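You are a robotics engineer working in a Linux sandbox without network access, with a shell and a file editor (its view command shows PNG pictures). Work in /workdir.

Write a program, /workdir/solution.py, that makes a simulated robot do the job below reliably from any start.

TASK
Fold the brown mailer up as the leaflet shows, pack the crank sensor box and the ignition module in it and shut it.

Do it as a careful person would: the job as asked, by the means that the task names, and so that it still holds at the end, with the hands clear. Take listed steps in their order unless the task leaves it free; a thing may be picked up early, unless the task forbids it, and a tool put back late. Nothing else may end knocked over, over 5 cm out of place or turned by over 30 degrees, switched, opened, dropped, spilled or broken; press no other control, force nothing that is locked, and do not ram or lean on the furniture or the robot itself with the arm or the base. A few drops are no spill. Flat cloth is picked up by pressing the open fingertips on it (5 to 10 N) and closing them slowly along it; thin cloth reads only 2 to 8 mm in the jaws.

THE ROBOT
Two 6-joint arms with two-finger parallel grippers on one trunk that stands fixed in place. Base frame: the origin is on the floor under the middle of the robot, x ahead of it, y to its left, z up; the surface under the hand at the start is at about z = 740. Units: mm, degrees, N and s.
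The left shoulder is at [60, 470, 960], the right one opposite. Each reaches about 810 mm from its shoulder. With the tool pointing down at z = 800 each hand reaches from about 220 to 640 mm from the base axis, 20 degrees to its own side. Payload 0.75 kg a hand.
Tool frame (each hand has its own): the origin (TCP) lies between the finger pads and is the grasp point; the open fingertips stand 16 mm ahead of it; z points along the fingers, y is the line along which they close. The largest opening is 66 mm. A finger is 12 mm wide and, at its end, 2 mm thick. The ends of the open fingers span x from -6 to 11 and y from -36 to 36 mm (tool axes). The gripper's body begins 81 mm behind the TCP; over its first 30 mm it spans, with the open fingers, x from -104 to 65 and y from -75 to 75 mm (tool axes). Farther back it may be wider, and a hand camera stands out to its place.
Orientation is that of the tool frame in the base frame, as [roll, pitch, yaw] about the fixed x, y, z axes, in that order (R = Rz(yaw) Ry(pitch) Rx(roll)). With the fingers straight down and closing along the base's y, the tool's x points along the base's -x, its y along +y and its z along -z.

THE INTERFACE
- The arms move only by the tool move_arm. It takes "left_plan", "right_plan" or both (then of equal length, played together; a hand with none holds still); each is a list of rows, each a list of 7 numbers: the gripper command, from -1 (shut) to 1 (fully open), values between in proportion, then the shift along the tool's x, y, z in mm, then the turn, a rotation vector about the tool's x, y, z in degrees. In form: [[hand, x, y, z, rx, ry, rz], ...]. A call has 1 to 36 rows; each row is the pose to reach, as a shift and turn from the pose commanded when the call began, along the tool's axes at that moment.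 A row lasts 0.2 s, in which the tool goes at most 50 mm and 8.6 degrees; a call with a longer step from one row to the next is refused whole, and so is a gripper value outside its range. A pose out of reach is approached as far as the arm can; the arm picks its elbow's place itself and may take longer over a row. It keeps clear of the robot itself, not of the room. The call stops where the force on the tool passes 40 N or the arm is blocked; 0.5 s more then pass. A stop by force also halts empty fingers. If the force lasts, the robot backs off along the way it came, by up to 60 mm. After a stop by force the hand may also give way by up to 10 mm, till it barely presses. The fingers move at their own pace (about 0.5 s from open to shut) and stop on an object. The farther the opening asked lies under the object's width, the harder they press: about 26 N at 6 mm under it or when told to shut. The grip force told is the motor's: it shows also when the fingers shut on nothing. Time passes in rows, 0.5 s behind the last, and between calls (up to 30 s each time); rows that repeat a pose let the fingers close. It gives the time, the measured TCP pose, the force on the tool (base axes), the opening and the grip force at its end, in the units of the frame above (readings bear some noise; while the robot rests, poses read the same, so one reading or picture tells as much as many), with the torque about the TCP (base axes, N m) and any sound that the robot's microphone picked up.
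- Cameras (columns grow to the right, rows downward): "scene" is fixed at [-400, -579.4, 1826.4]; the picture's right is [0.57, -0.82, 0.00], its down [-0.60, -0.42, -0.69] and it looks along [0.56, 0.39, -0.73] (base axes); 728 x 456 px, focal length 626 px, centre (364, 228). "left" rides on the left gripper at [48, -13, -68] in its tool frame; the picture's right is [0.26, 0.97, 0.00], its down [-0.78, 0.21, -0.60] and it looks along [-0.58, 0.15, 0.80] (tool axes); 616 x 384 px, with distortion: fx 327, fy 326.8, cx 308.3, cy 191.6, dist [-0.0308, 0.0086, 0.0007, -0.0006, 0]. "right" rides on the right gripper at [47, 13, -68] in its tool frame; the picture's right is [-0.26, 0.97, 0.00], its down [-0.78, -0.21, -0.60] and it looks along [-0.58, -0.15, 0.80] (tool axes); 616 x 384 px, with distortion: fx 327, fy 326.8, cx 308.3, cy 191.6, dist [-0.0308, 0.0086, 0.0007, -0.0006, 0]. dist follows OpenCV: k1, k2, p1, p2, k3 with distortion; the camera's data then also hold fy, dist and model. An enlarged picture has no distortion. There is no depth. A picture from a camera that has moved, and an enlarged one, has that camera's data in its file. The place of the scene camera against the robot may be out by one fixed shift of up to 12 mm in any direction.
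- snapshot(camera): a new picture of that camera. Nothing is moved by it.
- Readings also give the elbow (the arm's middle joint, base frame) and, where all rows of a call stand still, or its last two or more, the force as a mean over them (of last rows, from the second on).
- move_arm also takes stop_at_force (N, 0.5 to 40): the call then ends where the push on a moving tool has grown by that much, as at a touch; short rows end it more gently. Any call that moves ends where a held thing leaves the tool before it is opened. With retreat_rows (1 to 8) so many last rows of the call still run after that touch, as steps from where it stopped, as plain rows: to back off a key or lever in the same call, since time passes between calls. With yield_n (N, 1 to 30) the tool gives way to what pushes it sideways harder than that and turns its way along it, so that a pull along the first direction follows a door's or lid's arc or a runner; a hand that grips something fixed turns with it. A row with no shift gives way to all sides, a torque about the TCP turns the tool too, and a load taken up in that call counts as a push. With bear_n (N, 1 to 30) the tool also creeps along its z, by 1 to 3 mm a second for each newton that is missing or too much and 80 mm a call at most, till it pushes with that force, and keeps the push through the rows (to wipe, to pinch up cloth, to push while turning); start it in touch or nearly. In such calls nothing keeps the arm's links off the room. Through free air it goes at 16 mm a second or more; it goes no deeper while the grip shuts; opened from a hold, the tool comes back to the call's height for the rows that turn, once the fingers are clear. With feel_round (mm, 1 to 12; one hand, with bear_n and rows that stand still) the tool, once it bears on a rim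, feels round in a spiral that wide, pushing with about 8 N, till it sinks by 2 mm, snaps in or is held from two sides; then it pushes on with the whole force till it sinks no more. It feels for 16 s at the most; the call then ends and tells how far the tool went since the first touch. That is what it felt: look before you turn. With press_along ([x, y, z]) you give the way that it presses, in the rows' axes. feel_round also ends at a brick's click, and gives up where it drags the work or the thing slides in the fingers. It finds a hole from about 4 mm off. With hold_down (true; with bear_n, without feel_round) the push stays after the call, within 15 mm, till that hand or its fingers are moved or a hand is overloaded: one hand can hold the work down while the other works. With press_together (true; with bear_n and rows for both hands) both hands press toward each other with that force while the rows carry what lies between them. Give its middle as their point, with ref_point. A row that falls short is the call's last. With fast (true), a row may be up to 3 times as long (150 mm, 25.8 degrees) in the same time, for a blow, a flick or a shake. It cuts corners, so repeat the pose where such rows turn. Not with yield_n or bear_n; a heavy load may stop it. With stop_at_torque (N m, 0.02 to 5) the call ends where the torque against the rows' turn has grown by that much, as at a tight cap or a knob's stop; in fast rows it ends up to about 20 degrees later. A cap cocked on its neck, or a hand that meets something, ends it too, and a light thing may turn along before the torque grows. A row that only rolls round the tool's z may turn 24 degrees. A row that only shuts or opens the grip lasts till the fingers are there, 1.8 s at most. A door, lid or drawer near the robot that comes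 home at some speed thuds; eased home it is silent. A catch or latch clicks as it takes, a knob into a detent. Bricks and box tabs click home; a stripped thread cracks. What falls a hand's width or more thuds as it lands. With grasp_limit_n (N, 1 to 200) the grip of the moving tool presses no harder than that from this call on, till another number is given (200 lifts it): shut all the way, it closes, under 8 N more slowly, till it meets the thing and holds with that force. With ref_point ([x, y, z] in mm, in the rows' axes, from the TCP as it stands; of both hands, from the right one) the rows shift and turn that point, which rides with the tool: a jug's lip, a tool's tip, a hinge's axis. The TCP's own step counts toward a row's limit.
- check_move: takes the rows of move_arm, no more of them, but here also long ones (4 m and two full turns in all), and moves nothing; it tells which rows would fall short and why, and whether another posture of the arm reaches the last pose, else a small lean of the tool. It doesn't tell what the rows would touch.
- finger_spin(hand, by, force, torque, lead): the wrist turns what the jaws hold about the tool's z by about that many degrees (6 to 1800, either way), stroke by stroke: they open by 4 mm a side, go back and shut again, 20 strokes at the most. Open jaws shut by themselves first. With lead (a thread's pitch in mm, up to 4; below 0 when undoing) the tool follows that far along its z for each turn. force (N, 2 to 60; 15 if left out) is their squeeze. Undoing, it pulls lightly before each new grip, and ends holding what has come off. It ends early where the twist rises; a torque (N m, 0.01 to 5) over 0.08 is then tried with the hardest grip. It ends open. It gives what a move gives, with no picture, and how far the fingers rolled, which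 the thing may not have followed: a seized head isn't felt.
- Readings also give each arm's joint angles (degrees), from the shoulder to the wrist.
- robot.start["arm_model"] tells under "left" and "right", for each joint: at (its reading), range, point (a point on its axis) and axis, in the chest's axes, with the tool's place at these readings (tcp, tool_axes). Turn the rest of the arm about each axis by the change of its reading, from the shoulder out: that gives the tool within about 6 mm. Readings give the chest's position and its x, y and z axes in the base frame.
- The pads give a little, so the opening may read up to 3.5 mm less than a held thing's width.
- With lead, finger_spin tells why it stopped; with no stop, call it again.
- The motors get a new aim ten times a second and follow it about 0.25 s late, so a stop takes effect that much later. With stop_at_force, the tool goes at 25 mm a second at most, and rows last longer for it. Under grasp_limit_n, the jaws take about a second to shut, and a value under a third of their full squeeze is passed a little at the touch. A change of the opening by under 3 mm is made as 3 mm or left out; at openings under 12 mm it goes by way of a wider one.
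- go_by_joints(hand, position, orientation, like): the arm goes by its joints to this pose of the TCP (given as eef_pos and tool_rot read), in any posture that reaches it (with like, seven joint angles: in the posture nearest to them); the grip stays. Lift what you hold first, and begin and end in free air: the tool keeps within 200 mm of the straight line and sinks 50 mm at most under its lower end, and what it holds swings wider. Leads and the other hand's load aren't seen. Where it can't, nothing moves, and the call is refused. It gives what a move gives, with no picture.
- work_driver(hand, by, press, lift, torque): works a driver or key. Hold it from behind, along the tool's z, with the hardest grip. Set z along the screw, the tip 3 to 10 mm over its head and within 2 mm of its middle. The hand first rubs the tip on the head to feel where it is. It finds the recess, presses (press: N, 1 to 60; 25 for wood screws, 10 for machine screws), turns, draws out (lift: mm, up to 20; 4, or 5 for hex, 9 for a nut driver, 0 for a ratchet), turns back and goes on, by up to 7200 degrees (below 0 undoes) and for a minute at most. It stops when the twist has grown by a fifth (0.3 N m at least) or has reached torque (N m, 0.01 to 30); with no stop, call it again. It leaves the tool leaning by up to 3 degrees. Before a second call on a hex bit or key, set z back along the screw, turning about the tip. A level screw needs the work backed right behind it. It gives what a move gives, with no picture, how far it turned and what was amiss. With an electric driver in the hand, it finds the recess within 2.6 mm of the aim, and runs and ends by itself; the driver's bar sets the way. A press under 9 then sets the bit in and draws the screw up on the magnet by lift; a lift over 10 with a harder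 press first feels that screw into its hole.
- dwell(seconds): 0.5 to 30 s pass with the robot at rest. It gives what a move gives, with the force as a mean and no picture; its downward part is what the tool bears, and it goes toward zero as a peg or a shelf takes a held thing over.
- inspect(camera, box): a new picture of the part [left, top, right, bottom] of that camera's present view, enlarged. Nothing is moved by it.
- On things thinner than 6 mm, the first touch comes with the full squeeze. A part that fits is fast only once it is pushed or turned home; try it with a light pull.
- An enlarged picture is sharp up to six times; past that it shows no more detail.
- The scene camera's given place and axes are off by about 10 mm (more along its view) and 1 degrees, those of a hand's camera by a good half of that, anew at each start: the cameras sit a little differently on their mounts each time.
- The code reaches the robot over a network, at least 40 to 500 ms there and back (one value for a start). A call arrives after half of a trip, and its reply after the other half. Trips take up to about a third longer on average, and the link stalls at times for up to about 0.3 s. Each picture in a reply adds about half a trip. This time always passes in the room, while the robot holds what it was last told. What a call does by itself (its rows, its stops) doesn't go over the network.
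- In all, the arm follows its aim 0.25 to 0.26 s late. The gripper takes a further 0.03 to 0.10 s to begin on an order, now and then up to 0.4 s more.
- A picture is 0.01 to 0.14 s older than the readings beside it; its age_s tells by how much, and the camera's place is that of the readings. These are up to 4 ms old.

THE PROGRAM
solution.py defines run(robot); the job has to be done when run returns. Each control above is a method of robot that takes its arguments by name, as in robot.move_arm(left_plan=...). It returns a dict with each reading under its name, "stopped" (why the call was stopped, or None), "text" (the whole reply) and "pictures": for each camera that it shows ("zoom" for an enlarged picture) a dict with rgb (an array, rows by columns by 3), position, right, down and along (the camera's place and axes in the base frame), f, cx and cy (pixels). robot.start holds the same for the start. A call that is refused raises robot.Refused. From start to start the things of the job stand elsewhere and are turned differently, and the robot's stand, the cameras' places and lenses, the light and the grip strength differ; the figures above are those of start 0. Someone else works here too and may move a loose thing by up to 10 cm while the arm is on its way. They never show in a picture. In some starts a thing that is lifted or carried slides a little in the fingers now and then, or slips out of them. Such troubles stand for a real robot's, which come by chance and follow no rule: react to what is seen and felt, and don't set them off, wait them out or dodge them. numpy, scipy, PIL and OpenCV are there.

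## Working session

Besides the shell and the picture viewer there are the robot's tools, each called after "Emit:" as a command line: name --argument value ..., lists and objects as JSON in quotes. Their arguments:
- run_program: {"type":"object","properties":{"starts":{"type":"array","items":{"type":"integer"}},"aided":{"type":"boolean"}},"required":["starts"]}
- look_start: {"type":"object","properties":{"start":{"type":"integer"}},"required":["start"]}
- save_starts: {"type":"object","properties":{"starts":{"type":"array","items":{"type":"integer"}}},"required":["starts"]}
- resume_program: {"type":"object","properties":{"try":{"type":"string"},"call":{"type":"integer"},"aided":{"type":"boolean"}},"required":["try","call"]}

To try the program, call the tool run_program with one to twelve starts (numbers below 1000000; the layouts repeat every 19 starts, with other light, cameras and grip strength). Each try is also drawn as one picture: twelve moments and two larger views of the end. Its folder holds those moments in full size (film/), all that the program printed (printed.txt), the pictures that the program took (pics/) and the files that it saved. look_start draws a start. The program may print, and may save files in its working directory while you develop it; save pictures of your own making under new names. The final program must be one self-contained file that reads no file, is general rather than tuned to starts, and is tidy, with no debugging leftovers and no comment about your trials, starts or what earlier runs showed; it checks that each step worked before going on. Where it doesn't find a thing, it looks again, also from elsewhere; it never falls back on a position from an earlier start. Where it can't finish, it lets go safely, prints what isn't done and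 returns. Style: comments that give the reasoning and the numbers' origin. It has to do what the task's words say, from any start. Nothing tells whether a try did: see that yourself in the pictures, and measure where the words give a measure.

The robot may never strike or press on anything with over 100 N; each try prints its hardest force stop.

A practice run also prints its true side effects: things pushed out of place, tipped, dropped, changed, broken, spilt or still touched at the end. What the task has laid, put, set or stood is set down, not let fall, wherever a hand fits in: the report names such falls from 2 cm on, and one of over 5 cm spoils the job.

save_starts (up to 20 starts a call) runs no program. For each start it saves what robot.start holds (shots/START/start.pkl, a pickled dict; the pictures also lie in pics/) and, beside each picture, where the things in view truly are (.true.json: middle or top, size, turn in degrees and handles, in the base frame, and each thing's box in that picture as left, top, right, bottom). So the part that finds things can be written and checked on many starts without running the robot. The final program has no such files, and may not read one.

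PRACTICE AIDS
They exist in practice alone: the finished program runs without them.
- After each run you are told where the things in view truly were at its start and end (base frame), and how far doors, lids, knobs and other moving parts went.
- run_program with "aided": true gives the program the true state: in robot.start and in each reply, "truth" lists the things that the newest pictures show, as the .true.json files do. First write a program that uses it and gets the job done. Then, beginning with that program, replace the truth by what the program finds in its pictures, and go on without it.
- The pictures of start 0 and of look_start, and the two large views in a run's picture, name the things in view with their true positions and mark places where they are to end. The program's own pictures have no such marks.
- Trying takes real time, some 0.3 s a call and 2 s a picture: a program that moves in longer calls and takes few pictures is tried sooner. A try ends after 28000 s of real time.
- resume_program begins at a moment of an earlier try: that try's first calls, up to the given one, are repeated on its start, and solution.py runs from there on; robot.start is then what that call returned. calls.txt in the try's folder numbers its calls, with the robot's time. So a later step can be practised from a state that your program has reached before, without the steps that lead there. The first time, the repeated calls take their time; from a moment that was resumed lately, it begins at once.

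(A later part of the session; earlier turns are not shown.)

```bash
cd /workdir && cat src/c_mailer.py src/f_steps.py
```

```text
# ------------------------------------------------------------------------------------- the mailer
# Its cut was measured in calibrated pictures of the flat blank. Corners are (x, y) while it lies flat.

CARD = 3.0  # thickness
PRESSED_CARD = 2.5  # the height read where a fingertip pad presses on it with 12 N
FRONT_HINGE, BACK_HINGE = vec(-54, 0, 1.5), vec(54, 0, 1.5)
EAR_HINGE_Y, WING_HINGE_Y, SIDE_HINGE_Y = 89.8, 82.0, 93.3
RIM = 64.5  # height of the creases along the top of the walls
LID_HINGE, LID_LENGTH = vec(54, 0, RIM), 104.6


class Panel(NamedTuple):
    parent: object
    hinge: np.ndarray  # a point on its crease
    out: np.ndarray  # from the crease toward its free edge
    corners: np.ndarray


def cut_panels():
    def mirrored(half):
        return half + [(x, -y) for x, y in half[::-1]]

    def panel(parent, hinge, out, corners, scale=(1, 1)):
        return Panel(parent, hinge, out, np.array(corners, float) * scale)

    panels = {
        "floor": panel(None, ZERO, X, mirrored([(-54, 93.3), (54, 93.3)])),
        "front": panel("floor", -54 * X, -X, mirrored([(-54, 89.8), (-117, 89.8), (-117, 10), (-110, 7), (-107, 1)])),
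        "back": panel("floor", 54 * X, X, mirrored([(54, 89.8), (117, 89.8)])),
        "lid": panel("back", 117 * X, X, mirrored([(117, 82), (221.6, 82)])),
        "tuck": panel("lid", 221.6 * X, X, mirrored([(221.6, 77.5), (259, 77.5), (268, 75), (275, 68), (277.6, 59)]))}
    ear = [(57, 89.8), (115.3, 89.8), (114, 115), (100, 139), (61, 139), (57, 135)]
    wing = [(120, 82), (214, 82), (197, 135.5), (165, 135.5), (147, 123), (132, 109), (124, 97)]
    outer = [(-55.4, 93.3), (55.4, 93.3), (55.4, 156.3), (-55.4, 156.3)]
    top = [(-51.5, 156.3), (51.5, 156.3), (51.5, 162.9), (-51.5, 162.9)]
    inner = [(51.5, 162.9), (48.7, 223.3), (39, 223.3), (36.5, 226.5), (20, 226.5), (17.5, 223.3)]
    inner += [(-x, y) for x, y in inner[::-1]]
    for side in SIDES:
        out = side * Y
        panels["front ear", side] = panel("front", EAR_HINGE_Y * out, out, ear, (-1, side))
        panels["back ear", side] = panel("back", EAR_HINGE_Y * out, out, ear, (1, side))
        panels["wing", side] = panel("lid", WING_HINGE_Y * out, out, wing, (1, side))
        panels["outer", side] = panel("floor", SIDE_HINGE_Y * out, out, outer, (1, side))
        panels["top", side] = panel(("outer", side), 156.3 * out, out, top, (1, side))
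        panels["inner", side] = panel(("top", side), 162.9 * out, out, inner, (1, side))
    return panels


PANELS = cut_panels()


def map_panels():
    cells = np.full((600, 600), -1, np.int8)
    for index, panel in enumerate(PANELS.values()):
        cv2.fillPoly(cells, [np.int32(np.round(panel.corners[:, ::-1] + 300))], index)
    return cells


PANEL_MAP = map_panels()


def panel_at(points):
    """The number of the panel at each point of the flat blank; -1 beside it."""
    cells = np.int32(np.clip(points + 300.5, 0, 599))
    return PANEL_MAP[cells[..., 0], cells[..., 1]]


class Edges(NamedTuple):
    """Samples along all panels' edges in the flat blank."""
    points: np.ndarray
    normals: np.ndarray  # outward
    panels: np.ndarray
    creases: np.ndarray  # the panel whose crease a sample lies on; -1 on a cut


def sample_edges(spacing=4.0):
    names, samples = list(PANELS), []
    for index, (name, panel) in enumerate(PANELS.items()):
        turning = np.sign(cv2.contourArea(panel.corners.astype(np.float32), True))
        for a, b in zip(panel.corners, np.roll(panel.corners, -1, 0)):
            length = norm(b - a)
            along = vec(*(b - a), 0) / length
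            normal, count = turning * np.cross(along, UP), int((length - 4) / spacing)
            for i in range(count):  # corners are rounded: keep 2 mm off them
                point = vec(*a, 0) + along * (2 + (i + 0.5) / count * (length - 4))
                beyond = int(panel_at(point + 3 * normal))
                joined = beyond >= 0 and (names[beyond] == panel.parent or PANELS[names[beyond]].parent == name)
                samples.append((point, normal, index, max(index, beyond) if joined else -1))
    return Edges(*map(np.array, zip(*samples)))


EDGES = sample_edges()
ON_OUTLINE = panel_at(EDGES.points + 4 * EDGES.normals) < 0
OUTLINE = EDGES.points[ON_OUTLINE] + CARD * UP, EDGES.normals[ON_OUTLINE]


class Mailer:
    """Where the mailer stands, and how far each panel is folded."""

    def __init__(self):
        self.place = vec(0, 0, 0)  # x, y and yaw in the base frame
        self.angles = dict.fromkeys(PANELS, 0.0)
        self.locked = set()  # panels that can no longer turn

    def lock(self, side):
        """A side wall has clicked in, and holds the ears between its plies."""
        angles = {("top", side): 84, ("inner", side): 96, ("front ear", side): 90, ("back ear", side): 90}
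        self.angles.update(angles)
        self.locked.update(angles)

    @property
    def origin(self):
        return vec(*self.place[:2], TABLE)

    @property
    def axes(self):
        return rz(self.place[2])

    def state(self, changed=()):
        """The place and all angles in one vector, with some angles changed."""
        return vec(*self.place, *{**self.angles, **dict(changed)}.values())

    def distance(self, place):
        """How far the corners of its floor are from where they would be at another place, at most."""
        return norm(self.place[:2] - place[:2]) + 108 * abs(np.radians(self.place[2] - place[2]))

    def outline(self):
        """Points round the blank as it lies flat, in the base frame."""
        return self.origin + OUTLINE[0] @ self.axes.T

    def to_base(self, pose):
        tip, rot, gap, push = pose
        axes = self.axes
        return Pose(None if tip is None else self.origin + axes @ tip, None if rot is None else axes @ rot, gap,
                    None if push is None else axes @ push)

    def to_local(self, pose):
        back = self.axes.T
        return Pose(back @ (pose.tip - self.origin), back @ pose.rot, pose.gap,
                    None if pose.push is None else back @ pose.push)


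# ------------------------------------------------------------------------------------ holding down
# The card weighs next to nothing, so each fold needs the other hand to bear on it. Each hold comes
# from a side that keeps the gripper's body out of the way of the panel being folded. The pushes stay
# well below the 40 N at which the robot stops, because friction in the joints adds to the reading.

def bear_down(arm, force, *way):
    """Go the given way to a pose that touches the card, and push down there."""
    touch = way[-1]
    arm.jump(way[0])
    arm.go(*way[:-1], touch.moved(11 * UP))
    arm.settle()
    arm.go(touch.moved(2 * UP), Pose(push=-force / 2 * UP), Pose(push=-force * UP), step=5)


def hold_lid(arm):
    rot = aim(-55, 50)
    bear_down(arm, 28, Pose(vec(150, 60, 120), rot, OPEN), Pose(vec(175, 30, CARD), rot))


def hold_front_wall(arm):
    rot = aim(-90, 90, 90)
    bear_down(arm, 13, Pose(vec(-70, 0, 100), rot, OPEN), Pose(vec(-86, 0, 40)), Pose(vec(-88, 0, CARD)))


def hold_floor_edge(arm):
    bear_down(arm, 22, Pose(vec(-32, 100, 90), aim(-90, 43), 30), Pose(vec(-32, 76, CARD)))


def hold_side_panel(arm):
    side = arm.side
    bear_down(arm, 28, Pose(vec(0, side * 175, 90), aim(-90 * side, 50), OPEN), Pose(vec(0, side * 152, CARD)))


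def hold_floor(arm):
    """Between the standing walls, leaning away from the lid and from the other hand."""
    rot = rx(-6 * arm.side) @ aim(0, 80, 180)
    touch = Pose(vec(-4, arm.side * 38, CARD), rot, 0)
    bear_down(arm, 22, Pose(vec(-60, arm.side * 190, 130), rot, 0), touch.moved(-110 * rot[:, 2]),
              touch.moved(-60 * rot[:, 2]), touch)


def hold_near_wall(arm):
    side = arm.side
    bear_down(arm, 20, Pose(vec(-15, side * 120, 130), aim(-90 * side, 55), 30), Pose(vec(-15, side * 90, 67)))


def hold_far_wall(arm):
    """Right under the wing that the other hand folds: held anywhere else, the box turns or tips. The
    fingertips' end edges lie across the narrow top of the wall."""
    far = -arm.side
    bear_down(arm, 22, Pose(vec(-70, -far * 100, 140), aim(30 * far, 48, 90 * far), 0), Pose(vec(-40, far * 80, 100)),
              Pose(vec(-12, far * 91, 66)))


def let_go(arm):
    if arm.hold:
        arm.hold = None
        arm.go(Pose(push=ZERO))
        arm.retrace()
        arm.jump(lookout(arm))


def drag_way(arm, shift, turn):
    """The way of upright fingers that stand on a flat part of the blank while it is shifted and turned."""
    mailer = arm.rig.mailer
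    for x, y in ((0, 193), (0, 140), (84, 108), (170, 100), (84, 20)):
        spot, rot = vec(x, arm.side * y, CARD), mailer.axes.T @ aim(0, 90)
        way = [Pose(share * shift + rz(share * turn) @ spot, rz(share * turn) @ rot) for share in (0, 0.5, 1)]
        # Nearer than x = 265, the gripper's camera would meet the robot's stand.
        if all(arm.reaches(pose.moved(70 * UP)) and arm.reaches(pose) and mailer.to_base(pose).tip[0] > 265
               for pose in way):
            return way
    raise Failed("the blank lies out of reach")


def slide_mailer(rig, place):
    """Drag the blank to a place with both hands."""
    change = place - rig.mailer.place
    ways = {arm: drag_way(arm, rig.mailer.axes.T @ vec(*change[:2], 0), change[2]) for arm in rig.arms.values()}
    for arm, poses in ways.items():
        arm.jump(poses[0].moved(70 * UP))
    rig.go({arm: [poses[0].moved(9 * UP)._replace(gap=40)] for arm, poses in ways.items()})
    rig.go({arm: [poses[0], Pose(push=-12 * UP), Pose()] for arm, poses in ways.items()}, step=5)
    rig.go({arm: poses[1:] for arm, poses in ways.items()}, step=12, turn=3)
    for _ in range(3):  # the table's friction holds the soft arms back: lead them by what is missing
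        lags = {arm: (poses[-1].tip - arm.actual.tip) * vec(1, 1, 0) for arm, poses in ways.items()}
        if max(map(norm, lags.values())) < 3:
            break
        rig.go({arm: [arm.aimed.moved(lag)] for arm, lag in lags.items()}, step=12)
    stands = {arm: Pose(vec(*arm.actual.tip[:2], CARD)) for arm in ways}
    rig.go({arm: [pose, Pose(push=ZERO), pose.moved(70 * UP)] for arm, pose in stands.items()})
    rig.mailer.place = place
    for arm in ways:
        arm.jump(lookout(arm))


# ----------------------------------------------------------------------------- front and back wall

def slant(out, angle):
    """The direction in which a panel runs from its crease when it is raised by `angle`."""
    s, c = sin_cos(angle)
    return c * out + s * UP


def arc(hinge, out, radius, angle, behind):
    """The point `behind` a raised panel's middle plane, at `radius` from its crease."""
    return hinge + radius * slant(out, angle) + behind * slant(out, angle - 90)


def catch_edge(arm, edge, out, rot):
    """No finger fits under flat card. So the outer fingertip slides along the table against the card's edge,
    and pushes hard enough for friction to carry the edge up."""
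    def at(beyond, z):
        return finger_at(edge + beyond * out + z * UP, rot, OPEN, out)

    arm.jump(at(9, 80))
    arm.go(at(9, 9))
    arm.settle()
    arm.go(at(5, 0.5), Pose(push=-4 * UP), at(-2, 0.5), Pose(push=-10 * out - 4 * UP), Pose(push=-10 * out - 2 * UP),
           step=3)


def lift_wing(arm):
    """Turn the right wing up, as a handle for the big panels: their own edges slip off the finger."""
    rot, hinge, length = aim(90, 80, 90), vec(181, -WING_HINGE_Y, CARD / 2), 53.5

    def lifting(angle):
        push = -ramp(angle, (1, 6), (10, 18)) * slant(-Y, angle) + min(4, 0.4 * angle) * slant(-Y, angle + 90)
        return finger_at(arc(hinge, -Y, length - 2.5, angle, 1), rot, OPEN, -Y, push)

    catch_edge(arm, vec(181, -WING_HINGE_Y - length, 0), -Y, rot)
    for angles in np.split(np.arange(1.7, 60, 1.7), (16, 25)):
        arm.go(*map(lifting, angles))
        if arm.actual.tip[1] > arm.aimed.tip[1] + 5:  # slipped off, or the wing runs ahead and would go limp
            break
    arm.go(arm.aimed.moved(15 * slant(-Y, angles[-1])).pushing(ZERO), step=8)
    arm.shift(40 * UP)


def under_wing(hinge, angle):
    """The lower finger under the right wing, with all that lies beyond `hinge` raised by `angle`."""
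    rot = aim(90, ramp(angle, (0, 15, 40), (30, 15, 6)), 90 - 0.85 * angle)
    point = vec(181, ramp(angle, (0, 20), (-102, -92)), CARD)
    return finger_at(about(hinge, ry(-angle), point), rot, OPEN, ry(-angle) @ -UP)


def reach_under_wing(arm):
    def at(y, z, pitch):
        return finger_at(vec(181, y, z), aim(90, pitch, 90), OPEN, -UP)

    arm.jump(at(-175, 80, 40))
    arm.go(at(-165, 40, 40), at(-150, 10, 32))
    arm.settle()
    arm.go(at(-135, 2, 30), at(-102, 2, 30), step=15)


def crease_front_wall(arm):
    """Swing the whole blank up about the front crease while the other hand holds the front wall. This
    leaves the wall standing at some 25 degrees, enough for a finger to get under it."""
    reach_under_wing(arm)
    arm.go(*(under_wing(FRONT_HINGE, angle) for angle in (2, 5, 10, 20, 30, 40, 50, 60, 69)), step=15)
    arm.go(*(under_wing(FRONT_HINGE, angle) for angle in (55, 45, 35, 27)), step=20)
    let_go(arm.other)
    arm.go(*(under_wing(FRONT_HINGE, angle) for angle in (20, 10, 5, 0)), step=15)
    arm.shift(-60 * Y)
    arm.shift(60 * UP)


def raise_back_wall(arm):
    reach_under_wing(arm)
    way = [under_wing(BACK_HINGE, angle) for angle in (2, 5, 10, 20, 30, 40, 50, 60, 70, 80, 90, 100)]
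    arm.go(*way, Pose(under_wing(BACK_HINGE, 114).tip), step=15)
    arm.rig.wait(5)  # a crease creeps while it is held, and keeps more of its bend
    arm.go(*way[:5:-1], step=20)
    arm.shift(-70 * Y)


def overbend(arm, pose, hinge, out):
    """Press a wall down to 150 degrees, from where it springs back to upright. Its ears lie on the side
    panels by then and resist, so the push is raised till the angle is reached, and eased before they buckle."""
    for force in (6, 12, 17, 21, 25, 28, 31):
        arm.go(pose.pushing(force * slant(out, 240)), hold=1)
        lever = arm.actual.tip - hinge
        if atan(lever[2], lever @ out) > 146.5:  # the fingertips trail the wall's middle plane by 3 degrees
            break
    arm.go(pose.pushing(max(force - 8, 3) * slant(out, 240)))
    arm.rig.wait(8)


def fold_back_wall(arm):
    """Shut fingers push from behind: first on the lid, then, as it goes over, on the wall itself."""
    def behind(angle, y=None, radius=None):
        y = y or ramp(angle, (95, 115, 125, 142), (-90, -75, -50, 0))
        radius = radius or ramp(angle, (40, 80, 110, 130), (100, 118, 118, 54))
        rot = aim(ramp(angle, (50, 100, 130, 145), (90, 105, 110, 125)), ramp(angle, (50, 100, 145), (12, 25, 60)), 35)
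        return Pose(arc(BACK_HINGE, X, radius, angle, 2.5) + y * Y, rot, 0, ZERO)

    first = arm.rig.mailer.angles["back"] - 10
    arm.jump(behind(first)._replace(tip=vec(60, -200, 130)))
    arm.go(behind(first, -170), behind(first))
    arm.go(*map(behind, np.r_[np.linspace(first, 110, 8), np.linspace(114, 142, 9)]), step=15)
    overbend(arm, behind(146), BACK_HINGE, X)
    arm.go(*(behind(angle, y, 54) for angle, y in np.linspace((140, -1), (90, -70), 8)),
           behind(74, -75, 60), behind(68, -170, 75), step=15)


def fold_front_wall(arm):
    """The open fingers push on either side of the thumb notch."""
    def behind(angle):
        point = arc(FRONT_HINGE, -X, ramp(angle, (50, 100), (55, 57)), angle, ramp(angle, (36, 70, 100), (11, 6, 2)))
        return Pose(point, aim(0, ramp(angle, (40, 90, 148), (78, 55, 58))), 50, ZERO)

    arm.jump(behind(36)._replace(tip=vec(-110, -170, 130)))
    arm.go(behind(36)._replace(tip=vec(-122, 0, 110)), Pose(vec(-122, 0, 20)))
    arm.go(*map(behind, np.linspace(36, 140, 14)), step=15)
    overbend(arm, behind(146), FRONT_HINGE, -X)
    arm.go(*map(behind, np.linspace(140, 75, 9)), Pose(vec(-85, 0, 70)), Pose(vec(-85, -170, 120)), step=15)


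def flatten_wing(arm):
    """The wing that served as a handle would stand in the side wall's way: bend it back as with pliers."""
    rot, hinge, grasp = aim(90, 18), vec(54, -WING_HINGE_Y, 125), vec(54, -94, 125)
    way = [Pose(about(hinge, rz(angle), grasp), rz(angle) @ rot) for angle in np.linspace(0, 20, 5)]
    arm.jump(Pose(vec(48, -190, 145), rot))
    arm.go(Pose(vec(48, -150, 135), gap=50), Pose(grasp - 2 * X))
    arm.grip(0)
    arm.go(*way)
    arm.rig.wait(6)
    arm.go(*way[::-1])
    arm.grip(50)
    arm.go(Pose(vec(48, -170, 125)))


# -------------------------------------------------------------------------------------------- ears

def fold_ear(arm, end):
    """Fold an ear of the front (`end` -1) or the back wall (+1). The finger pads stick to the card, so they
    follow the ear's own arc."""
    side = arm.side

    def on_ear(angle, z, behind, radius=34):
        s, c = sin_cos(angle)
        return vec(end * (54 - radius * s + behind * c), side * (EAR_HINGE_Y + radius * c + behind * s), z)

    def sweep(angle):  # pushing low keeps the ear's bottom corner from digging into the side panel
        point = on_ear(angle, 14, ramp(angle, (-40, 0, 60), (8, 4, 2)), ramp(angle, (-40, 0), (42, 36)))
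        return finger_at(point, aim(-90 * side, 35), ramp(angle, (-40, 10, 60, 100), (60, 40, 20, 12)), end * X)

    def squeeze(angle, spare=16):  # the other finger backs the wall, `spare` behind its middle plane
        point = on_ear(angle, 23, 2.5)
        return finger_at(point, aim(-90 * side, 27), abs(point[0] - end * 54) + spare, -end * X)

    first = sweep(-40)  # overbending the wall leaves its ears bent outward
    arm.jump(first._replace(tip=vec(-60, side * 190, 80)))
    arm.go(first._replace(tip=vec(first.tip[0], side * 160, 20)))
    arm.settle()
    arm.go(first, *map(sweep, np.arange(-20, 111, 13)), step=10)
    arm.go(*map(sweep, (95, 80, 65, 50)), sweep(50).moved(20 * side * Y), squeeze(35).moved(15 * side * Y),
           squeeze(35), step=15)
    arm.go(*map(squeeze, (48, 62, 76, 90, 105, 120)), step=10)
    arm.go(squeeze(122, 7), squeeze(128, 3), squeeze(138, 2), squeeze(148, 1), squeeze(158, 1), step=10)
    arm.rig.wait(4)
    arm.go(squeeze(140, 1), squeeze(125, 1), squeeze(115, 2), squeeze(105, 6), squeeze(90), squeeze(80),
           squeeze(80).moved(70 * side * Y), step=15)
    arm.go(Pose(vec(0, side * 175, 90)))


def nudge_wall(arm, end):
    """A crease has friction, so a wall that was pushed outward stays so. Its ears would then stand too high
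    for the side walls to roll over them; a push from outside brings it back."""
    def at(x, y, z=45):
        return Pose(vec(end * x, arm.side * y, z), aim(-90 * arm.side, 27), 0)

    arm.jump(at(0, 175, 90))
    arm.go(at(0, 175, 90), at(85, 125), at(85, 78))
    arm.go(at(66, 78), at(56, 78), step=4, hold=1)
    arm.go(at(70, 78), at(70, 125), step=12)
    arm.go(at(0, 175, 90))


# -------------------------------------------------------------------------------------- side walls

def across_side(side, pitch, gap, y, z, lean=0.0):
    """The jaws open across a side wall's creases, with the tip of the lower or outer finger at (y, z)."""
    return finger_at(vec(0, side * y, z), aim(-90 * side, pitch, -90 * side) @ ry(-lean), gap, side * Y - UP, ZERO)


def curl_side(arm):
    """Lift the side panel's edge till its creases keep a curl that a finger fits under."""
    side, length = arm.side, 130
    out, hinge, rot = side * Y, vec(0, side * SIDE_HINGE_Y, CARD / 2), aim(-90 * side, 80, -90 * side)

    def lifting(angle):  # the panel curls, so its edge comes nearer to the crease
        radius = length - ramp(angle, (0, 12, 25, 45), (2.5, 4, 9, 16))
        return finger_at(arc(hinge, out, radius, angle, 1), rot, OPEN, out,
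                         -ramp(angle, (0, 5, 25, 55), (10, 12, 10, 0)) * slant(out, angle))

    catch_edge(arm, (SIDE_HINGE_Y + length) * out, out, rot)
    arm.go(*map(lifting, np.r_[1:16, 17:32:2]))
    arm.rig.wait(2)
    arm.go(across_side(side, 75, OPEN, 235, 60))


def raise_side(arm):
    """Lift the side panel from below till it leans on the ears; it springs back to about 50 degrees."""
    side = arm.side

    def under(angle):  # 37 mm beyond the top strip, where the inner wall is ahead of the outer by the curl
        inner = angle + ramp(angle, (0, 15, 85, 94), (23, 38, 38, 46))
        point = arc(vec(0, SIDE_HINGE_Y, CARD / 2) + 66 * slant(Y, angle), Y, 37, inner, 2)
        return across_side(side, 30, 45, *point[1:])

    arm.jump(across_side(side, 30, OPEN, 250, 80))
    arm.go(across_side(side, 30, OPEN, 245, 25), across_side(side, 30, OPEN, 240, 8))
    arm.settle()
    arm.go(across_side(side, 30, OPEN, 232, 5), across_side(side, 30, 50, 196, 5), step=12)
    arm.go(*map(under, (0, 5, 10, 20, 30, 40, 50, 60, 70, 80, 88, 94)), step=15)
    arm.rig.wait(6)
    arm.go(*map(under, (85, 70, 55, 45)), across_side(side, 30, 45, 230, 70), step=15)


def roll_side(arm):
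    """One finger holds the outer wall upright while the other rolls the inner wall over the ears. Then both
    squeeze the double wall and slide down it, which clicks its tabs into the floor."""
    side, clicks = arm.side, arm.rig.clicks
    lean = 23  # keeps the gripper's body off the lid

    def rolling(angle):
        # The inner finger draws away from the top crease all the way, so that this crease bends first.
        reach = ramp(angle, (30, 90, 125, 150, 180), (27, 33, 40, 45, 50))
        trail = ramp(angle, (125, 180), (5, 8))
        _, y, z = vec(0, SIDE_HINGE_Y, RIM) + reach * slant(Y, 90 + angle - trail) + 2 * slant(Y, angle)
        outer = vec(SIDE_HINGE_Y + 2, min(45, z - ramp(angle, (125, 180), (6, 0))))
        pitch = atan(outer[0] - y, z - outer[1])
        pose = across_side(side, pitch, norm(outer - (y, z)) - 0.6, *outer, ramp(pitch, (50, 80), (0, lean)))
        return pose.pushing(-ramp(angle, (100, 150), (0, 5)) * UP)

    def astride(pitch, z):
        return Pose(vec(0, side * 90, z), across_side(side, pitch, 0, 0, 0, lean).rot)

    arm.jump(across_side(side, 24, OPEN, 260, 80))
    arm.go(across_side(side, 24, OPEN, 260, 40), across_side(side, 24, 40, 230, 25))
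    arm.go(across_side(side, 24, 40, 160, 25), across_side(side, 20, 50, 135, 28), across_side(side, 18, 50, 115, 38),
           *map(rolling, (35, 50, 65, 80, 95)), step=10, turn=4, hold=1)
    arm.go(*map(rolling, (105, 115, 125, 135, 145, 152)), step=10, turn=4, hold=1)
    arm.go(across_side(side, 94, 26, SIDE_HINGE_Y + 2, 24, lean), turn=4, hold=1)
    arm.go(across_side(side, 94, 10, SIDE_HINGE_Y + 2, 24, lean)._replace(gap=0), hold=2)
    if arm.gap > 12:  # more than the three plies: the tabs drag on the floor
        arm.go(astride(85, 24), astride(94, 24), turn=2, hold=1)
    arm.go(astride(92, 24), hold=3, grasp_limit_n=7)
    arm.go(astride(92, 10).pushing(-8 * UP), step=3, hold=1)
    if arm.rig.clicks > clicks:
        arm.rig.mailer.lock(side)
    arm.go(Pose(gap=26, push=ZERO), hold=2, grasp_limit_n=200)
    arm.shift(70 * UP)
    arm.go(Pose(vec(-20, side * 170, 130)))


# --------------------------------------------------------------------------------------------- lid

def on_lid(opening, radius, outside):
    """The point `outside` the middle plane of the lid, which is open by `opening`."""
    return arc(LID_HINGE, X, radius, 180 - opening, outside)


def on_tuck(opening, bend, radius, outside):
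    return arc(on_lid(opening, LID_LENGTH, 0), X, radius, 180 - opening + bend, outside)


def fold_tuck(arm):
    """Take the tuck flap from the side and bend it as with pliers. It is left at about 65 degrees, so that
    it will press against the front wall and keep the lid shut."""
    side, opening, top = arm.side, 91, 115

    def pliers(bend, gap, y=68):
        rot = rz(side * ramp(bend, (45, 100), (0, 13))) @ ry(opening - 90 - bend) @ aim(-90 * side, 0, 180)
        return Pose(on_tuck(opening, bend, 33, 0) + side * y * Y, rot, gap)

    arm.jump(pliers(0, 50, 170))
    arm.go(pliers(0, 50, 110))
    arm.settle()
    arm.go(pliers(0, 50))
    arm.grip(0)
    arm.go(*(pliers(bend, 0) for bend in (5, 10, 20, 30, 45, 60, 75, 90, 105, top)), turn=5)
    arm.rig.wait(5)
    arm.go(*(pliers(bend, 0) for bend in (105, 90, 0.6 * top)))
    arm.grip(30)
    arm.go(pliers(0.6 * top, 30, 180))


def fold_wing(arm):
    """One finger sweeps the wing round, then the other backs the lid and both squeeze."""
    side = arm.side

    def squeeze(angle, spare=16):
        s, c = sin_cos(angle)
        behind, radius = ramp(angle, (0, 30, 60), (9, 5, 2.5)), ramp(angle, (60, 120), (45, 40))
        point = vec(55 - radius * s + behind * c, side * (WING_HINGE_Y + radius * c + behind * s), 114)
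        return finger_at(point, aim(-90 * side, 27), max(55 - point[0], 0) + spare, -X)

    arm.jump(squeeze(-25).moved(vec(0, side * 70, 20)))
    arm.go(squeeze(-25).moved(30 * side * Y))
    arm.settle()
    arm.go(*map(squeeze, np.arange(-25, 48, 12)), step=7)
    arm.go(*map(squeeze, np.arange(60, 121, 15)), step=10)
    arm.go(squeeze(122, 7), squeeze(128, 3), squeeze(138, 2), squeeze(150, 1), step=10)
    arm.rig.wait(5)
    arm.go(squeeze(135, 1), squeeze(120, 2), squeeze(105, 6), squeeze(90), squeeze(75),
           squeeze(75).moved(70 * side * Y), step=15)


def shut_lid(arm):
    """The jaws straddle the tuck flap's crease: one finger brings the lid down, and the other curls the flap
    in so that it passes inside the front wall. Then the lid is pressed home."""
    def astride(opening, bend):
        on_flap = on_tuck(opening, bend, 30, 2)
        span = on_lid(opening, LID_LENGTH - 35, 2) - on_flap
        pitch = min(ramp(opening, (40, 80), (72, 55)), 90 - atan(span[2], span[0]))
        return finger_at(on_flap, aim(0, pitch, 90), norm(span), -X)

    def pressing(opening):
        return finger_at(on_lid(opening, LID_LENGTH - 35, 2), aim(0, 80, 90), OPEN, X, ZERO)

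    first = astride(90, 60)
    arm.jump(first.moved(vec(-55, -60, 50)))
    arm.go(first.moved(vec(-25, 0, 35)), first.moved(15 * UP))
    arm.settle()
    for stretch in (((90, 60), (90, 75), (88, 88), (80, 92), (70, 95)), ((60, 98), (50, 102), (42, 108), (36, 112)),
                    ((32, 112), (27, 112), (22, 110))):
        arm.go(*(astride(*pair) for pair in stretch), step=8, hold=1)
    arm.go(pressing(21), step=8)
    arm.go(*map(pressing, (15, 10, 5, 0)), pressing(-2).pushing(-12 * UP), step=5)
    arm.rig.wait(4)
    arm.go(pressing(10), step=5)
    arm.shift(90 * UP)
```

```bash
cd /workdir && cat src/d_vision.py src/e_survey.py
```

```text
# ------------------------------------------------------------------------------------------ vision

def camera_pose(picture):
    axes = np.column_stack([picture["right"], picture["down"], picture["along"]])
    return vec(*picture["position"]), Rotation.from_matrix(axes).as_matrix()


TAN = 0.15  # red over blue, relative to the brightness: 0 on the table, about 0.3 on card, in shade too
DARK = 50  # the arms are darker than this

FINGER = ((16, (-1.6, 8.3), (0, 1.6)), (-52, (-27, 30), (6, 31)))  # sections: z, and x and y from the jaw's face


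class View:
    """A picture from a hand camera, with the joint angles at which it was taken."""

    def __init__(self, arm, picture):
        self.arm, self.lens, self.gap = arm, picture, arm.gap
        position, axes = camera_pose(picture)
        rot = axes @ arm.mount[1].T
        self.q = arm.read_joints((position - rot @ arm.mount[0], rot))
        self.rgb = cv2.GaussianBlur(picture["rgb"] / arm.cast, (0, 0), 0.7)
        self.light = self.rgb.mean(2)
        self.tan = (self.rgb[..., 0] - self.rgb[..., 2]) / (self.light + 20)
        self.tan += ramp(self.light, (210, 240), (0, 0.16))  # overexposed card loses that much of its colour
        self.shade = np.log(self.light + 10)
        self.fingers = self.cover_fingers()
        arms = self.fingers | (self.light < DARK) & (self.tan < 0.35)
        self.card = np.where(arms, 0.0, np.sign(self.tan - TAN))  # 1 on card, -1 off it, 0 where that is hidden
        dev_view(self)  #DEV

    def cover_fingers(self):
        """Where the hand's own fingers are in the picture, with a margin."""
        tcp, rot = chain(self.arm.side, self.q + self.arm.errors[:6])[:2]
        cover = np.zeros(self.light.shape, np.uint8)
        for jaw in SIDES:
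            corners = [(x, jaw * (self.gap / 2 + y), z) for z, xs, ys in FINGER for x in xs for y in ys]
            pixels = self.project(self.camera(), tcp + vec(*corners) @ rot.T)
            cv2.fillConvexPoly(cover, cv2.convexHull(np.int32(pixels)), 1)
        return cv2.dilate(cover, np.ones((13, 13))) > 0

    def camera(self, errors=None):
        """The camera's place and axes in the base frame, with the arm's errors taken out."""
        errors = self.arm.errors if errors is None else errors
        tcp, rot = chain(self.arm.side, self.q + errors[:6])[:2]
        return tcp + rot @ (self.arm.mount[0] + errors[6:9]), rot @ from_rotvec(errors[9:]) @ self.arm.mount[1]

    def project(self, camera, points):
        local = (points - camera[0]) @ camera[1]
        depth = np.maximum(local[..., 2], 5)
        x, y = local[..., 0] / depth, local[..., 1] / depth
        k1, k2, p1, p2, _ = self.lens["dist"]
        r2 = np.minimum(x * x + y * y, 3)
        scale = 1 + k1 * r2 + k2 * r2 * r2
        x, y = (x * scale + 2 * p1 * x * y + p2 * (r2 + 2 * x * x), y * scale + p1 * (r2 + 2 * y * y) + 2 * p2 * x * y)
        return np.stack([self.lens["cx"] + self.lens["f"] * x, self.lens["cy"] + self.lens["fy"] * y], -1)

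    def shows(self, pixels):
        return np.all((pixels > 1) & (pixels < vec(*self.light.shape[::-1]) - 1), -1)

    def edge_normals(self, camera, points, along, outward):
        """Pixels of edge points, and unit vectors across the edges that point outward in the picture."""
        pixels = self.project(camera, points)
        tangent = self.project(camera, points + along) - pixels
        across = tangent[:, ::-1] * vec(1, -1) / (norm(tangent, axis=1)[:, None] + 1e-9)
        return pixels, across * np.sign(((self.project(camera, points + outward) - pixels) * across).sum(1))[:, None]

    def from_above(self, centre, half, cell, height):
        """The pixel of each cell in a level square grid round `centre`; rows run along x."""
        offsets = np.arange(-half, half + cell / 2, cell)
        x, y = np.meshgrid(centre[0] + offsets, centre[1] + offsets, indexing="ij")
        return self.project(self.camera(), np.stack([x, y, np.full_like(x, TABLE + height)], -1))


def sample(image, pixels):
    """The image's values between its pixels; 0 outside it."""
    return map_coordinates(image, [pixels[..., 1] - 0.5, pixels[..., 0] - 0.5], order=1)


def balance_white(arm):
    """The cameras' colour casts differ by as much as card does from the table, so take the table as grey."""
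    view = arm.look()
    pixels = view.from_above(arm.rig.mailer.origin, 280, 8, 0)
    x, y = np.int32(pixels[view.shows(pixels) & (sample(view.light, pixels) > DARK + 10)]).T
    bluest = view.tan[y, x] < np.percentile(view.tan[y, x], 40)  # the blank covers about half of this area
    grey = view.rgb[y, x][bluest].mean(0)
    arm.cast = arm.cast * grey / grey.mean()


def best_match(evidence, stencil, cell, yaws, area=None):
    """Shift from the grid's middle, yaw and score of the best fit of a stencil turned about its middle. With
    the `area` that the stencil covers, the score is relative to the strength of the evidence there."""
    def slid(image, over, yaw):
        middle = (over.shape[0] - 1) / 2
        turned = cv2.warpAffine(over, cv2.getRotationMatrix2D((middle, middle), float(yaw), 1), over.shape)
        return cv2.matchTemplate(np.float32(image), turned, cv2.TM_CCORR)

    best = (-np.inf,)
    for yaw in yaws:
        scores = slid(evidence, stencil, yaw)
        if area is not None:
            scores /= np.sqrt(slid(evidence ** 2 + 0.08 ** 2, area, yaw))  # the table's own mottle is that strong
        peak = np.unravel_index(scores.argmax(), scores.shape)
        best = max(best, (float(scores[peak]), *((vec(*peak) - (vec(*scores.shape) - 1) / 2) * cell), yaw))
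    return vec(*best[1:]), best[0]


def spot_blank(view, centre, reach, yaws):
    """Rough place of the flat blank and the share of it that is seen: card inside its outline, none round it."""
    cell, radius = 4.0, 312.0
    inside = np.zeros((int(2 * radius / cell) + 1,) * 2, np.uint8)
    for panel in PANELS.values():
        cv2.fillPoly(inside, [np.int32(np.round((panel.corners[:, ::-1] + radius) / cell))], 1)
    stencil = np.float32(2.0 * inside - cv2.dilate(inside, np.ones((15, 15))))
    pixels = view.from_above(centre, radius + reach, cell, CARD)
    found, score = best_match(sample(view.card, pixels), stencil, cell, yaws)
    return found + vec(*centre[:2], 0), score / np.abs(stencil).sum()


def fit_blank(view, place):
    """The camera's pose relative to the flat blank from the blank's outline, and the weights of its six
    numbers; None if too little of the outline is seen."""
    points, normals = OUTLINE
    position, axes = view.camera()
    back = rz(-place[2])
    first = camera = back @ (position - vec(*place[:2], TABLE)), back @ axes
    for reach in (25, 15, 8, 5, 3, 3):  # pixels searched across the edge
        pixels, across = view.edge_normals(camera, points, np.cross(normals, UP), normals)
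        steps = np.arange(-reach - 3, reach + 3.1, 0.5)
        line = pixels[:, None] + steps[None, :, None] * across[:, None]
        tan, light, shown = sample(view.tan, line), sample(view.light, line), view.shows(line)
        card_ends = (shown[:, :-12] & shown[:, 12:] & (tan[:, :-12] > TAN) & (tan[:, 12:] < tan[:, :-12] - 0.08)
                     & (light[:, :-12] > 90) & (light[:, 12:] > 45))
        drop = light[:, 4:-8] - light[:, 8:-4]
        offsets, strength = strongest(drop, steps[6:-6], card_ends)
        good = strength > 8
        if good.sum() < 40:
            return None
        seen = (pixels + offsets[:, None] * across)[good]

        def miss(change):
            moved = camera[0] + change[:3], from_rotvec(change[3:]) @ camera[1]
            return ((view.project(moved, points[good]) - seen) * across[good]).sum(1)

        for _ in range(4):
            drift = np.r_[camera[0] - first[0], to_rotvec(camera[1] @ first[1].T)]
            spread = vec(15, 15, 15, 5, 5, 5) / (3 if reach > 5 else 1)
            change, weights, misses = robust_step(miss, drift, spread, max(0.5, reach / 5))
            camera = camera[0] + change[:3], from_rotvec(change[3:]) @ camera[1]
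    if np.sum(np.abs(misses) < 1) < max(40, 0.7 * len(misses)):
        return None
    # Neighbouring edge points err alike, and the gears have play: trust the fit less than its points suggest.
    doubt = 20 * np.linalg.inv(weights) + np.diag(vec(0.5, 0.5, 0.5, 0.1, 0.1, 0.1) ** 2)
    dev_flat(view, camera, seen, misses)  #DEV
    return camera, np.linalg.cholesky(np.linalg.inv(doubt)).T


def strongest(response, steps, allowed=True):
    """Along each row: the place of the strongest allowed response, near ones preferred, and its strength."""
    rows, allowed = np.arange(len(response)), np.broadcast_to(allowed, response.shape)
    peak = np.argmax(response * allowed * (1 - 0.3 * np.abs(steps) / steps[-1]), 1)
    inner = np.clip(peak, 1, len(steps) - 2)
    before, at, after = (response[rows, inner + k] for k in (-1, 0, 1))
    between = np.clip(0.5 * (before - after) / np.minimum(before - 2 * at + after, -1e-6), -1, 1)
    return steps[peak] + between * (steps[1] - steps[0]), at * allowed[rows, peak] * (peak == inner)


def robust_step(miss, drift, spread, noise):
    """One Gauss-Newton step that plays down outliers. The unknowns stand `drift` off their expected values,
    which are good to `spread`. Gives the step, the unknowns' weight matrix and the misses."""
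    misses = miss(np.zeros(len(drift)))
    slopes = np.column_stack([(miss(0.01 * unit) - misses) / 0.01 for unit in np.eye(len(drift))])
    trust = 1 / (noise ** 2 + misses ** 2)
    weights = slopes.T @ (slopes * trust[:, None]) + np.diag(spread ** -2.0)
    return -np.linalg.solve(weights, slopes.T @ (trust * misses) + drift / spread ** 2), weights, misses


def adjust(rig, sightings, touches):
    """Find both arms' errors and the blank's place from sightings of it and from the joint angles at which
    fingertips touched it. Gives the worst disagreement of a sighting, in standard deviations."""
    expected = np.repeat(vec(3, 3, 5, 0.8), 3)  # sizes of the errors, from the robot's description

    def misses(unknown):
        errors = {1: unknown[3:15], -1: unknown[15:]}
        back, result = rz(-unknown[2]), [errors[side] / expected for side in SIDES]
        for view, (seen, weights) in sightings:
            position, axes = view.camera(errors[view.arm.side])
            result.append(weights @ np.r_[back @ (position - vec(*unknown[:2], TABLE)) - seen[0],
                                          to_rotvec(back @ axes @ seen[1].T)])
        for side, q in touches:
            tcp, rot = chain(side, q + errors[side][:6])[:2]
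            result.append([((tcp + rot @ TIP)[2] - TABLE - PRESSED_CARD) / 0.3])
        return np.concatenate(result)

    fit = least_squares(misses, np.r_[rig.mailer.place, rig.left.errors, rig.right.errors], method="lm")
    rig.mailer.place, rig.left.errors, rig.right.errors = np.split(fit.x, (3, 15))
    return norm(fit.fun[24:24 + 6 * len(sightings)].reshape(-1, 6), axis=1).max()


# ------------------------------------------------------------------------------------- calibration

SIGHT = vec(-0.33, 0, 0.94)  # tool axes: through the jaws, in the part of the picture that they leave free
# Heading, pitch, spin and distance of the left hand's views; the right hand's are mirrored. They were picked
# so that together they pin down all six joint offsets.
CALIBRATION_VIEWS = ((-90, 90, 0, 380), (-10, 60, 0, 320), (10, 50, 90, 300), (-20, 50, -150, 320),
                     (-110, 60, 30, 240), (-110, 60, -60, 280), (-100, 30, -150, 300), (-110, 30, 150, 260))


def stand_aside(arm):
    arm.jump(arm.rig.mailer.to_local(Pose(vec(300, arm.side * 430, TABLE + 250), aim(0, 90))))


def viewpoint(arm, target, heading, pitch, spin, distance):
    """The pose from which the camera sees a point of the base frame."""
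    rot = aim(arm.side * heading, pitch, arm.side * spin)
    return arm.rig.mailer.to_local(Pose(target + rot @ (TIP - arm.mount[0] - distance * SIGHT), rot))


def sight_blank(view, reach, yaws):
    """The flat blank's rough place in this view, and the fine fit; None if it is not there."""
    mailer = view.arm.rig.mailer
    place, share = spot_blank(view, mailer.place, reach, yaws)
    fit = fit_blank(view, place) if share > 0.25 else None
    return fit and (place, fit)


def touch_blank(arm):
    """The joint angles at which the fingertips stand on the card: pictures leave the height least certain."""
    spot = drag_way(arm, ZERO, 0)[0]
    bear_down(arm, 12, spot.moved(70 * UP)._replace(gap=0), spot)
    q = arm.read_joints()
    arm.go(Pose(push=ZERO), spot.moved(70 * UP)._replace(gap=OPEN))
    return q


def calibrate(rig):
    """The readings are off by several degrees, which is some 20 mm at the fingertips. The blank, with its
    known outline, serves as a calibration plate for both arms at once."""
    mailer = rig.mailer
    mailer.place = vec(320, 0, 0)  # the middle of the space that both arms reach
    for arm in rig.arms.values():
        stand_aside(arm)
    for arm in rig.arms.values():
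        arm.jump(viewpoint(arm, mailer.origin + vec(30, arm.side * 150, 0), *CALIBRATION_VIEWS[0]))
        balance_white(arm)
        stand_aside(arm)
    for _ in range(TRIES):
        sightings, touches = [], []
        for arm in rig.arms.values():
            for angles in CALIBRATION_VIEWS:
                pose = viewpoint(arm, mailer.origin + vec(30, arm.side * 30, 0), *angles)
                if not arm.reaches(pose):
                    continue
                arm.jump(pose)
                view = arm.look()
                search = (60, mailer.place[2] + np.arange(-9, 10, 3)) if sightings else (240, np.arange(-60, 61, 3))
                found = sight_blank(view, *search)
                if found:
                    if not sightings:
                        mailer.place = found[0]
                    sightings.append((view, found[1]))
                    adjust(rig, sightings, touches)
            if sum(view.arm is arm for view, _ in sightings) >= len(CALIBRATION_VIEWS) - 2:
                touches.append((arm.side, touch_blank(arm)))
            stand_aside(arm)
        if len(touches) == 2 and adjust(rig, sightings, touches) < 8:  # else the blank was moved meanwhile
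            rig.room = mailer.outline()[:, 0].max()
            dev_calibrated(rig, adjust(rig, sightings, touches))  #DEV
            return
    raise Failed("the flat blank could not be measured")


# ------------------------------------------------------------------------------ following the folds
# The hinged model is fitted to the edges in a picture. Its state is the place, then each panel's angle.

def panel_frames(state):
    """For each panel, the rotation and shift that take its flat points into the base frame."""
    frames = {"floor": (rz(state[2]), vec(*state[:2], TABLE + CARD / 2))}
    for (name, panel), angle in zip(PANELS.items(), state[3:]):
        if panel.parent:
            rot, shift = frames[panel.parent]
            fold = from_rotvec(vec(panel.out[1], -panel.out[0], 0) * angle)
            frames[name] = rot @ fold, shift + rot @ (panel.hinge - fold @ panel.hinge)
    return map(np.array, zip(*frames.values()))


def edge_points(state):
    rots, shifts = panel_frames(state)
    return np.einsum("nij,nj->ni", rots[EDGES.panels], EDGES.points) + shifts[EDGES.panels]


def first_hit(state, eye, points):
    """How far behind each point the ray from the eye through it first meets a panel."""
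    rots, shifts = panel_frames(state)
    ranges = norm(points - eye, axis=1)
    starts = np.einsum("pji,pj->pi", rots, eye - shifts)[:, None]
    rays = (points - eye) / ranges[:, None] @ rots
    far = -starts[..., 2] / np.where(np.abs(rays[..., 2]) < 1e-6, 1e-6, rays[..., 2])
    hit = panel_at(starts[..., :2] + far[..., None] * rays[..., :2]) == np.arange(len(PANELS))[:, None]
    return np.where(hit & (far > 0), far, np.inf).min(0) - ranges


class Contours:
    """The samples of the panels' edges that face a camera and stand out against something farther away."""

    def __init__(self, view, state):
        self.view, camera = view, view.camera()
        points, rots = edge_points(state), next(panel_frames(state))[EDGES.panels]
        out, face, rays = np.einsum("nij,nj->ni", rots, EDGES.normals), rots[..., 2], points - camera[0]
        along = np.cross(out, face)
        aside = np.cross(along, rays)
        aside *= (np.sign((aside * out).sum(1)) / (norm(aside, axis=1) + 1e-9))[:, None]
        behind = first_hit(state, camera[0], points + 3.5 * aside)
        keep = ((first_hit(state, camera[0], points - 2 * aside) > -8) & (behind > 10) & (rays @ camera[1][:, 2] > 30)
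                & ((EDGES.creases < 0) | (np.abs(state[3:][EDGES.creases]) > 45)))
        self.indices, self.points, self.aside = np.flatnonzero(keep), points[keep], aside[keep]
        self.on_card = np.isfinite(behind[keep])
        self.pixels, self.across = view.edge_normals(camera, self.points, along[keep], self.aside)
        # The card's two faces end this many pixels off its middle plane; a cut that is turned away shows one.
        ends = view.project(camera, self.points + CARD / 2 * face[keep])
        self.outer = np.abs(((ends - self.pixels) * self.across).sum(1))
        self.inner = self.outer * np.sign((out * rays).sum(1))[keep]

    def evidence(self, steps):
        """How much the picture looks like an edge of card at `steps` pixels across each sample, from 0 to 1;
        -0.5 where the card is missing, and NaN where an arm hides it."""
        view = self.view

        def at(offsets):
            return self.pixels[:, None] + (steps + offsets[:, None])[..., None] * self.across[:, None]

        def contrast(offsets):
            before, after = at(offsets - 0.8), at(offsets + 0.8)
            shade, tan = (sample(image, before) - sample(image, after) for image in (view.shade, view.tan))
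            return np.hypot(shade, 2 * tan)

        strength = (contrast(self.inner) + contrast(self.outer)) / 2
        inside, outside = sample(view.card, at(self.inner - 2.2)), sample(view.card, at(self.outer + 2.2))
        likeness = strength / (strength + 0.15) * np.where((outside > 0) == self.on_card[:, None], 1, 0.6)
        return np.where((inside == 0) | (outside == 0), np.nan, np.where(inside > 0, likeness, -0.5))


def agreement(view, state, slack=1):
    """What the samples in sight say for a state, with edges allowed `slack` pixels off, and their number."""
    evidence = Contours(view, state).evidence(np.arange(-slack, slack + 0.1))
    clear = ~np.isnan(evidence).all(1)
    return (np.nanmax(evidence[clear], 1) - 0.35).sum(), clear.sum()


def scan_place(view, state, reach, turn):
    """The state with the place that best has card just inside its silhouette and none just outside."""
    edges = Contours(view, state)
    probes = np.vstack([edges.points - 5 * edges.aside, (edges.points + 5 * edges.aside)[~edges.on_card]])[::2]
    signs = np.r_[np.ones(len(edges.points)), -np.ones((~edges.on_card).sum())][::2]
    middle, offsets = vec(*state[:2], 0), np.arange(-reach, reach + 1, 6)
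    shifts = np.array([(x, y, 0) for x in offsets for y in offsets])
    best = (-np.inf,)
    for yaw in np.arange(-turn, turn + 1, 4):
        turned = middle + (probes - middle) @ rz(yaw).T
        scores = sample(view.card, view.project(view.camera(), turned + shifts[:, None])) @ signs
        best = max(best, (scores.max(), *shifts[scores.argmax(), :2], yaw))
    return np.r_[state[:3] + best[1:], state[3:]]


def scan_angle(view, state, index, angles):
    options = [np.r_[state[:index], angle, state[index + 1:]] for angle in angles]
    return max(options, key=lambda option: agreement(view, option, 2)[0] - 0.02 * abs(option[index] - state[index]))


def refine(view, state, spread):
    """Pull the model onto the edges near it; `spread` tells how far each number of the state may be off."""
    camera, first = view.camera(), state
    for reach in (6, 4, 2.5, 2):  # pixels searched across the edge
        edges, steps = Contours(view, state), np.arange(-reach, reach + 0.1, 0.5)
        offsets, strength = strongest(np.nan_to_num(edges.evidence(steps)), steps)
        good = strength > 0.4
        across = edges.across[good]
        seen = edges.pixels[good] + offsets[good, None] * across

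        def miss(change):
            return ((view.project(camera, edge_points(state + change)[edges.indices[good]]) - seen) * across).sum(1)

        for _ in range(2):
            state = state + robust_step(miss, state - first, spread, max(0.8, reach / 3))[0]
    return state


def fit_mailer(view, hoped):
    """The state that the picture shows, and how well it does so. `hoped` gives the angles of the panels
    that were worked on if all went well; the others have stayed nearly as they were."""
    mailer = view.arm.rig.mailer
    hoped = {name: angle for name, angle in hoped.items() if name not in mailer.locked}
    before, after = mailer.state(), mailer.state(hoped)
    loose = [3 + list(PANELS).index(name) for name in hoped]
    still = [abs(angle) < 0.1 or name in mailer.locked for name, angle in mailer.angles.items()]  # untouched, or held
    spread = np.r_[6, 6, 2, np.where(still, 0.01, 2)]
    is_loose = np.isin(np.arange(len(before)), loose)

    def fit_from(state):
        state = refine(view, state, np.where(is_loose, 0.01, spread))
        for index in loose:
            low, high = sorted((before[index], after[index]))
            state = scan_angle(view, state, index, np.arange(low - 16, high + 17, 4))
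        state = refine(view, state, np.where(is_loose, 5, spread))
        return *agreement(view, state), state

    starts = [after, before] if hoped else [before]
    best = max(map(fit_from, starts), key=lambda fit: fit[0])
    if best[0] < 0.17 * (best[1] + 25):  # poor: it may have been moved, by up to 10 cm
        best = max(best, *(fit_from(scan_place(view, state, 114, 32)) for state in starts), key=lambda fit: fit[0])
    return best[2], best[0] / (best[1] + 25)


def lookout(arm, heading=-90, height=210):
    """Where a free hand waits: clear of the lid and the other hand, with the mailer in view between its fingers."""
    side_folded = arm.rig.mailer.angles["inner", arm.side] > 60
    return Pose(vec(-10, arm.side * 215, height), aim(heading * arm.side, 76 if side_folded else 84))


def survey(arm, hoped=()):
    """Measure the mailer's place and angles, and tell how far its corners have moved."""
    mailer = arm.rig.mailer
    before = mailer.place
    for heading, height in ((-90, 210), (-90, 270), (-70, 230), (-105, 250)):
        pose = lookout(arm, heading, height)
        if not arm.reaches(pose):
            continue
        arm.jump(pose)
        if arm.gap < OPEN - 3:
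            arm.grip(OPEN, hold=1)
        view = arm.look()
        state, quality = fit_mailer(view, dict(hoped))
        dev_survey(view, hoped, state, quality)  #DEV
        if quality > 0.1:  # true fits reach 0.2 to 0.3, false ones stay near 0
            aimed, mailer.place, mailer.angles = mailer.place, state[:3], dict(zip(PANELS, state[3:]))
            if mailer.distance(aimed) < 25:  # else look once more, from the proper place
                return mailer.distance(before)
    raise Failed("the mailer could not be made out")
```

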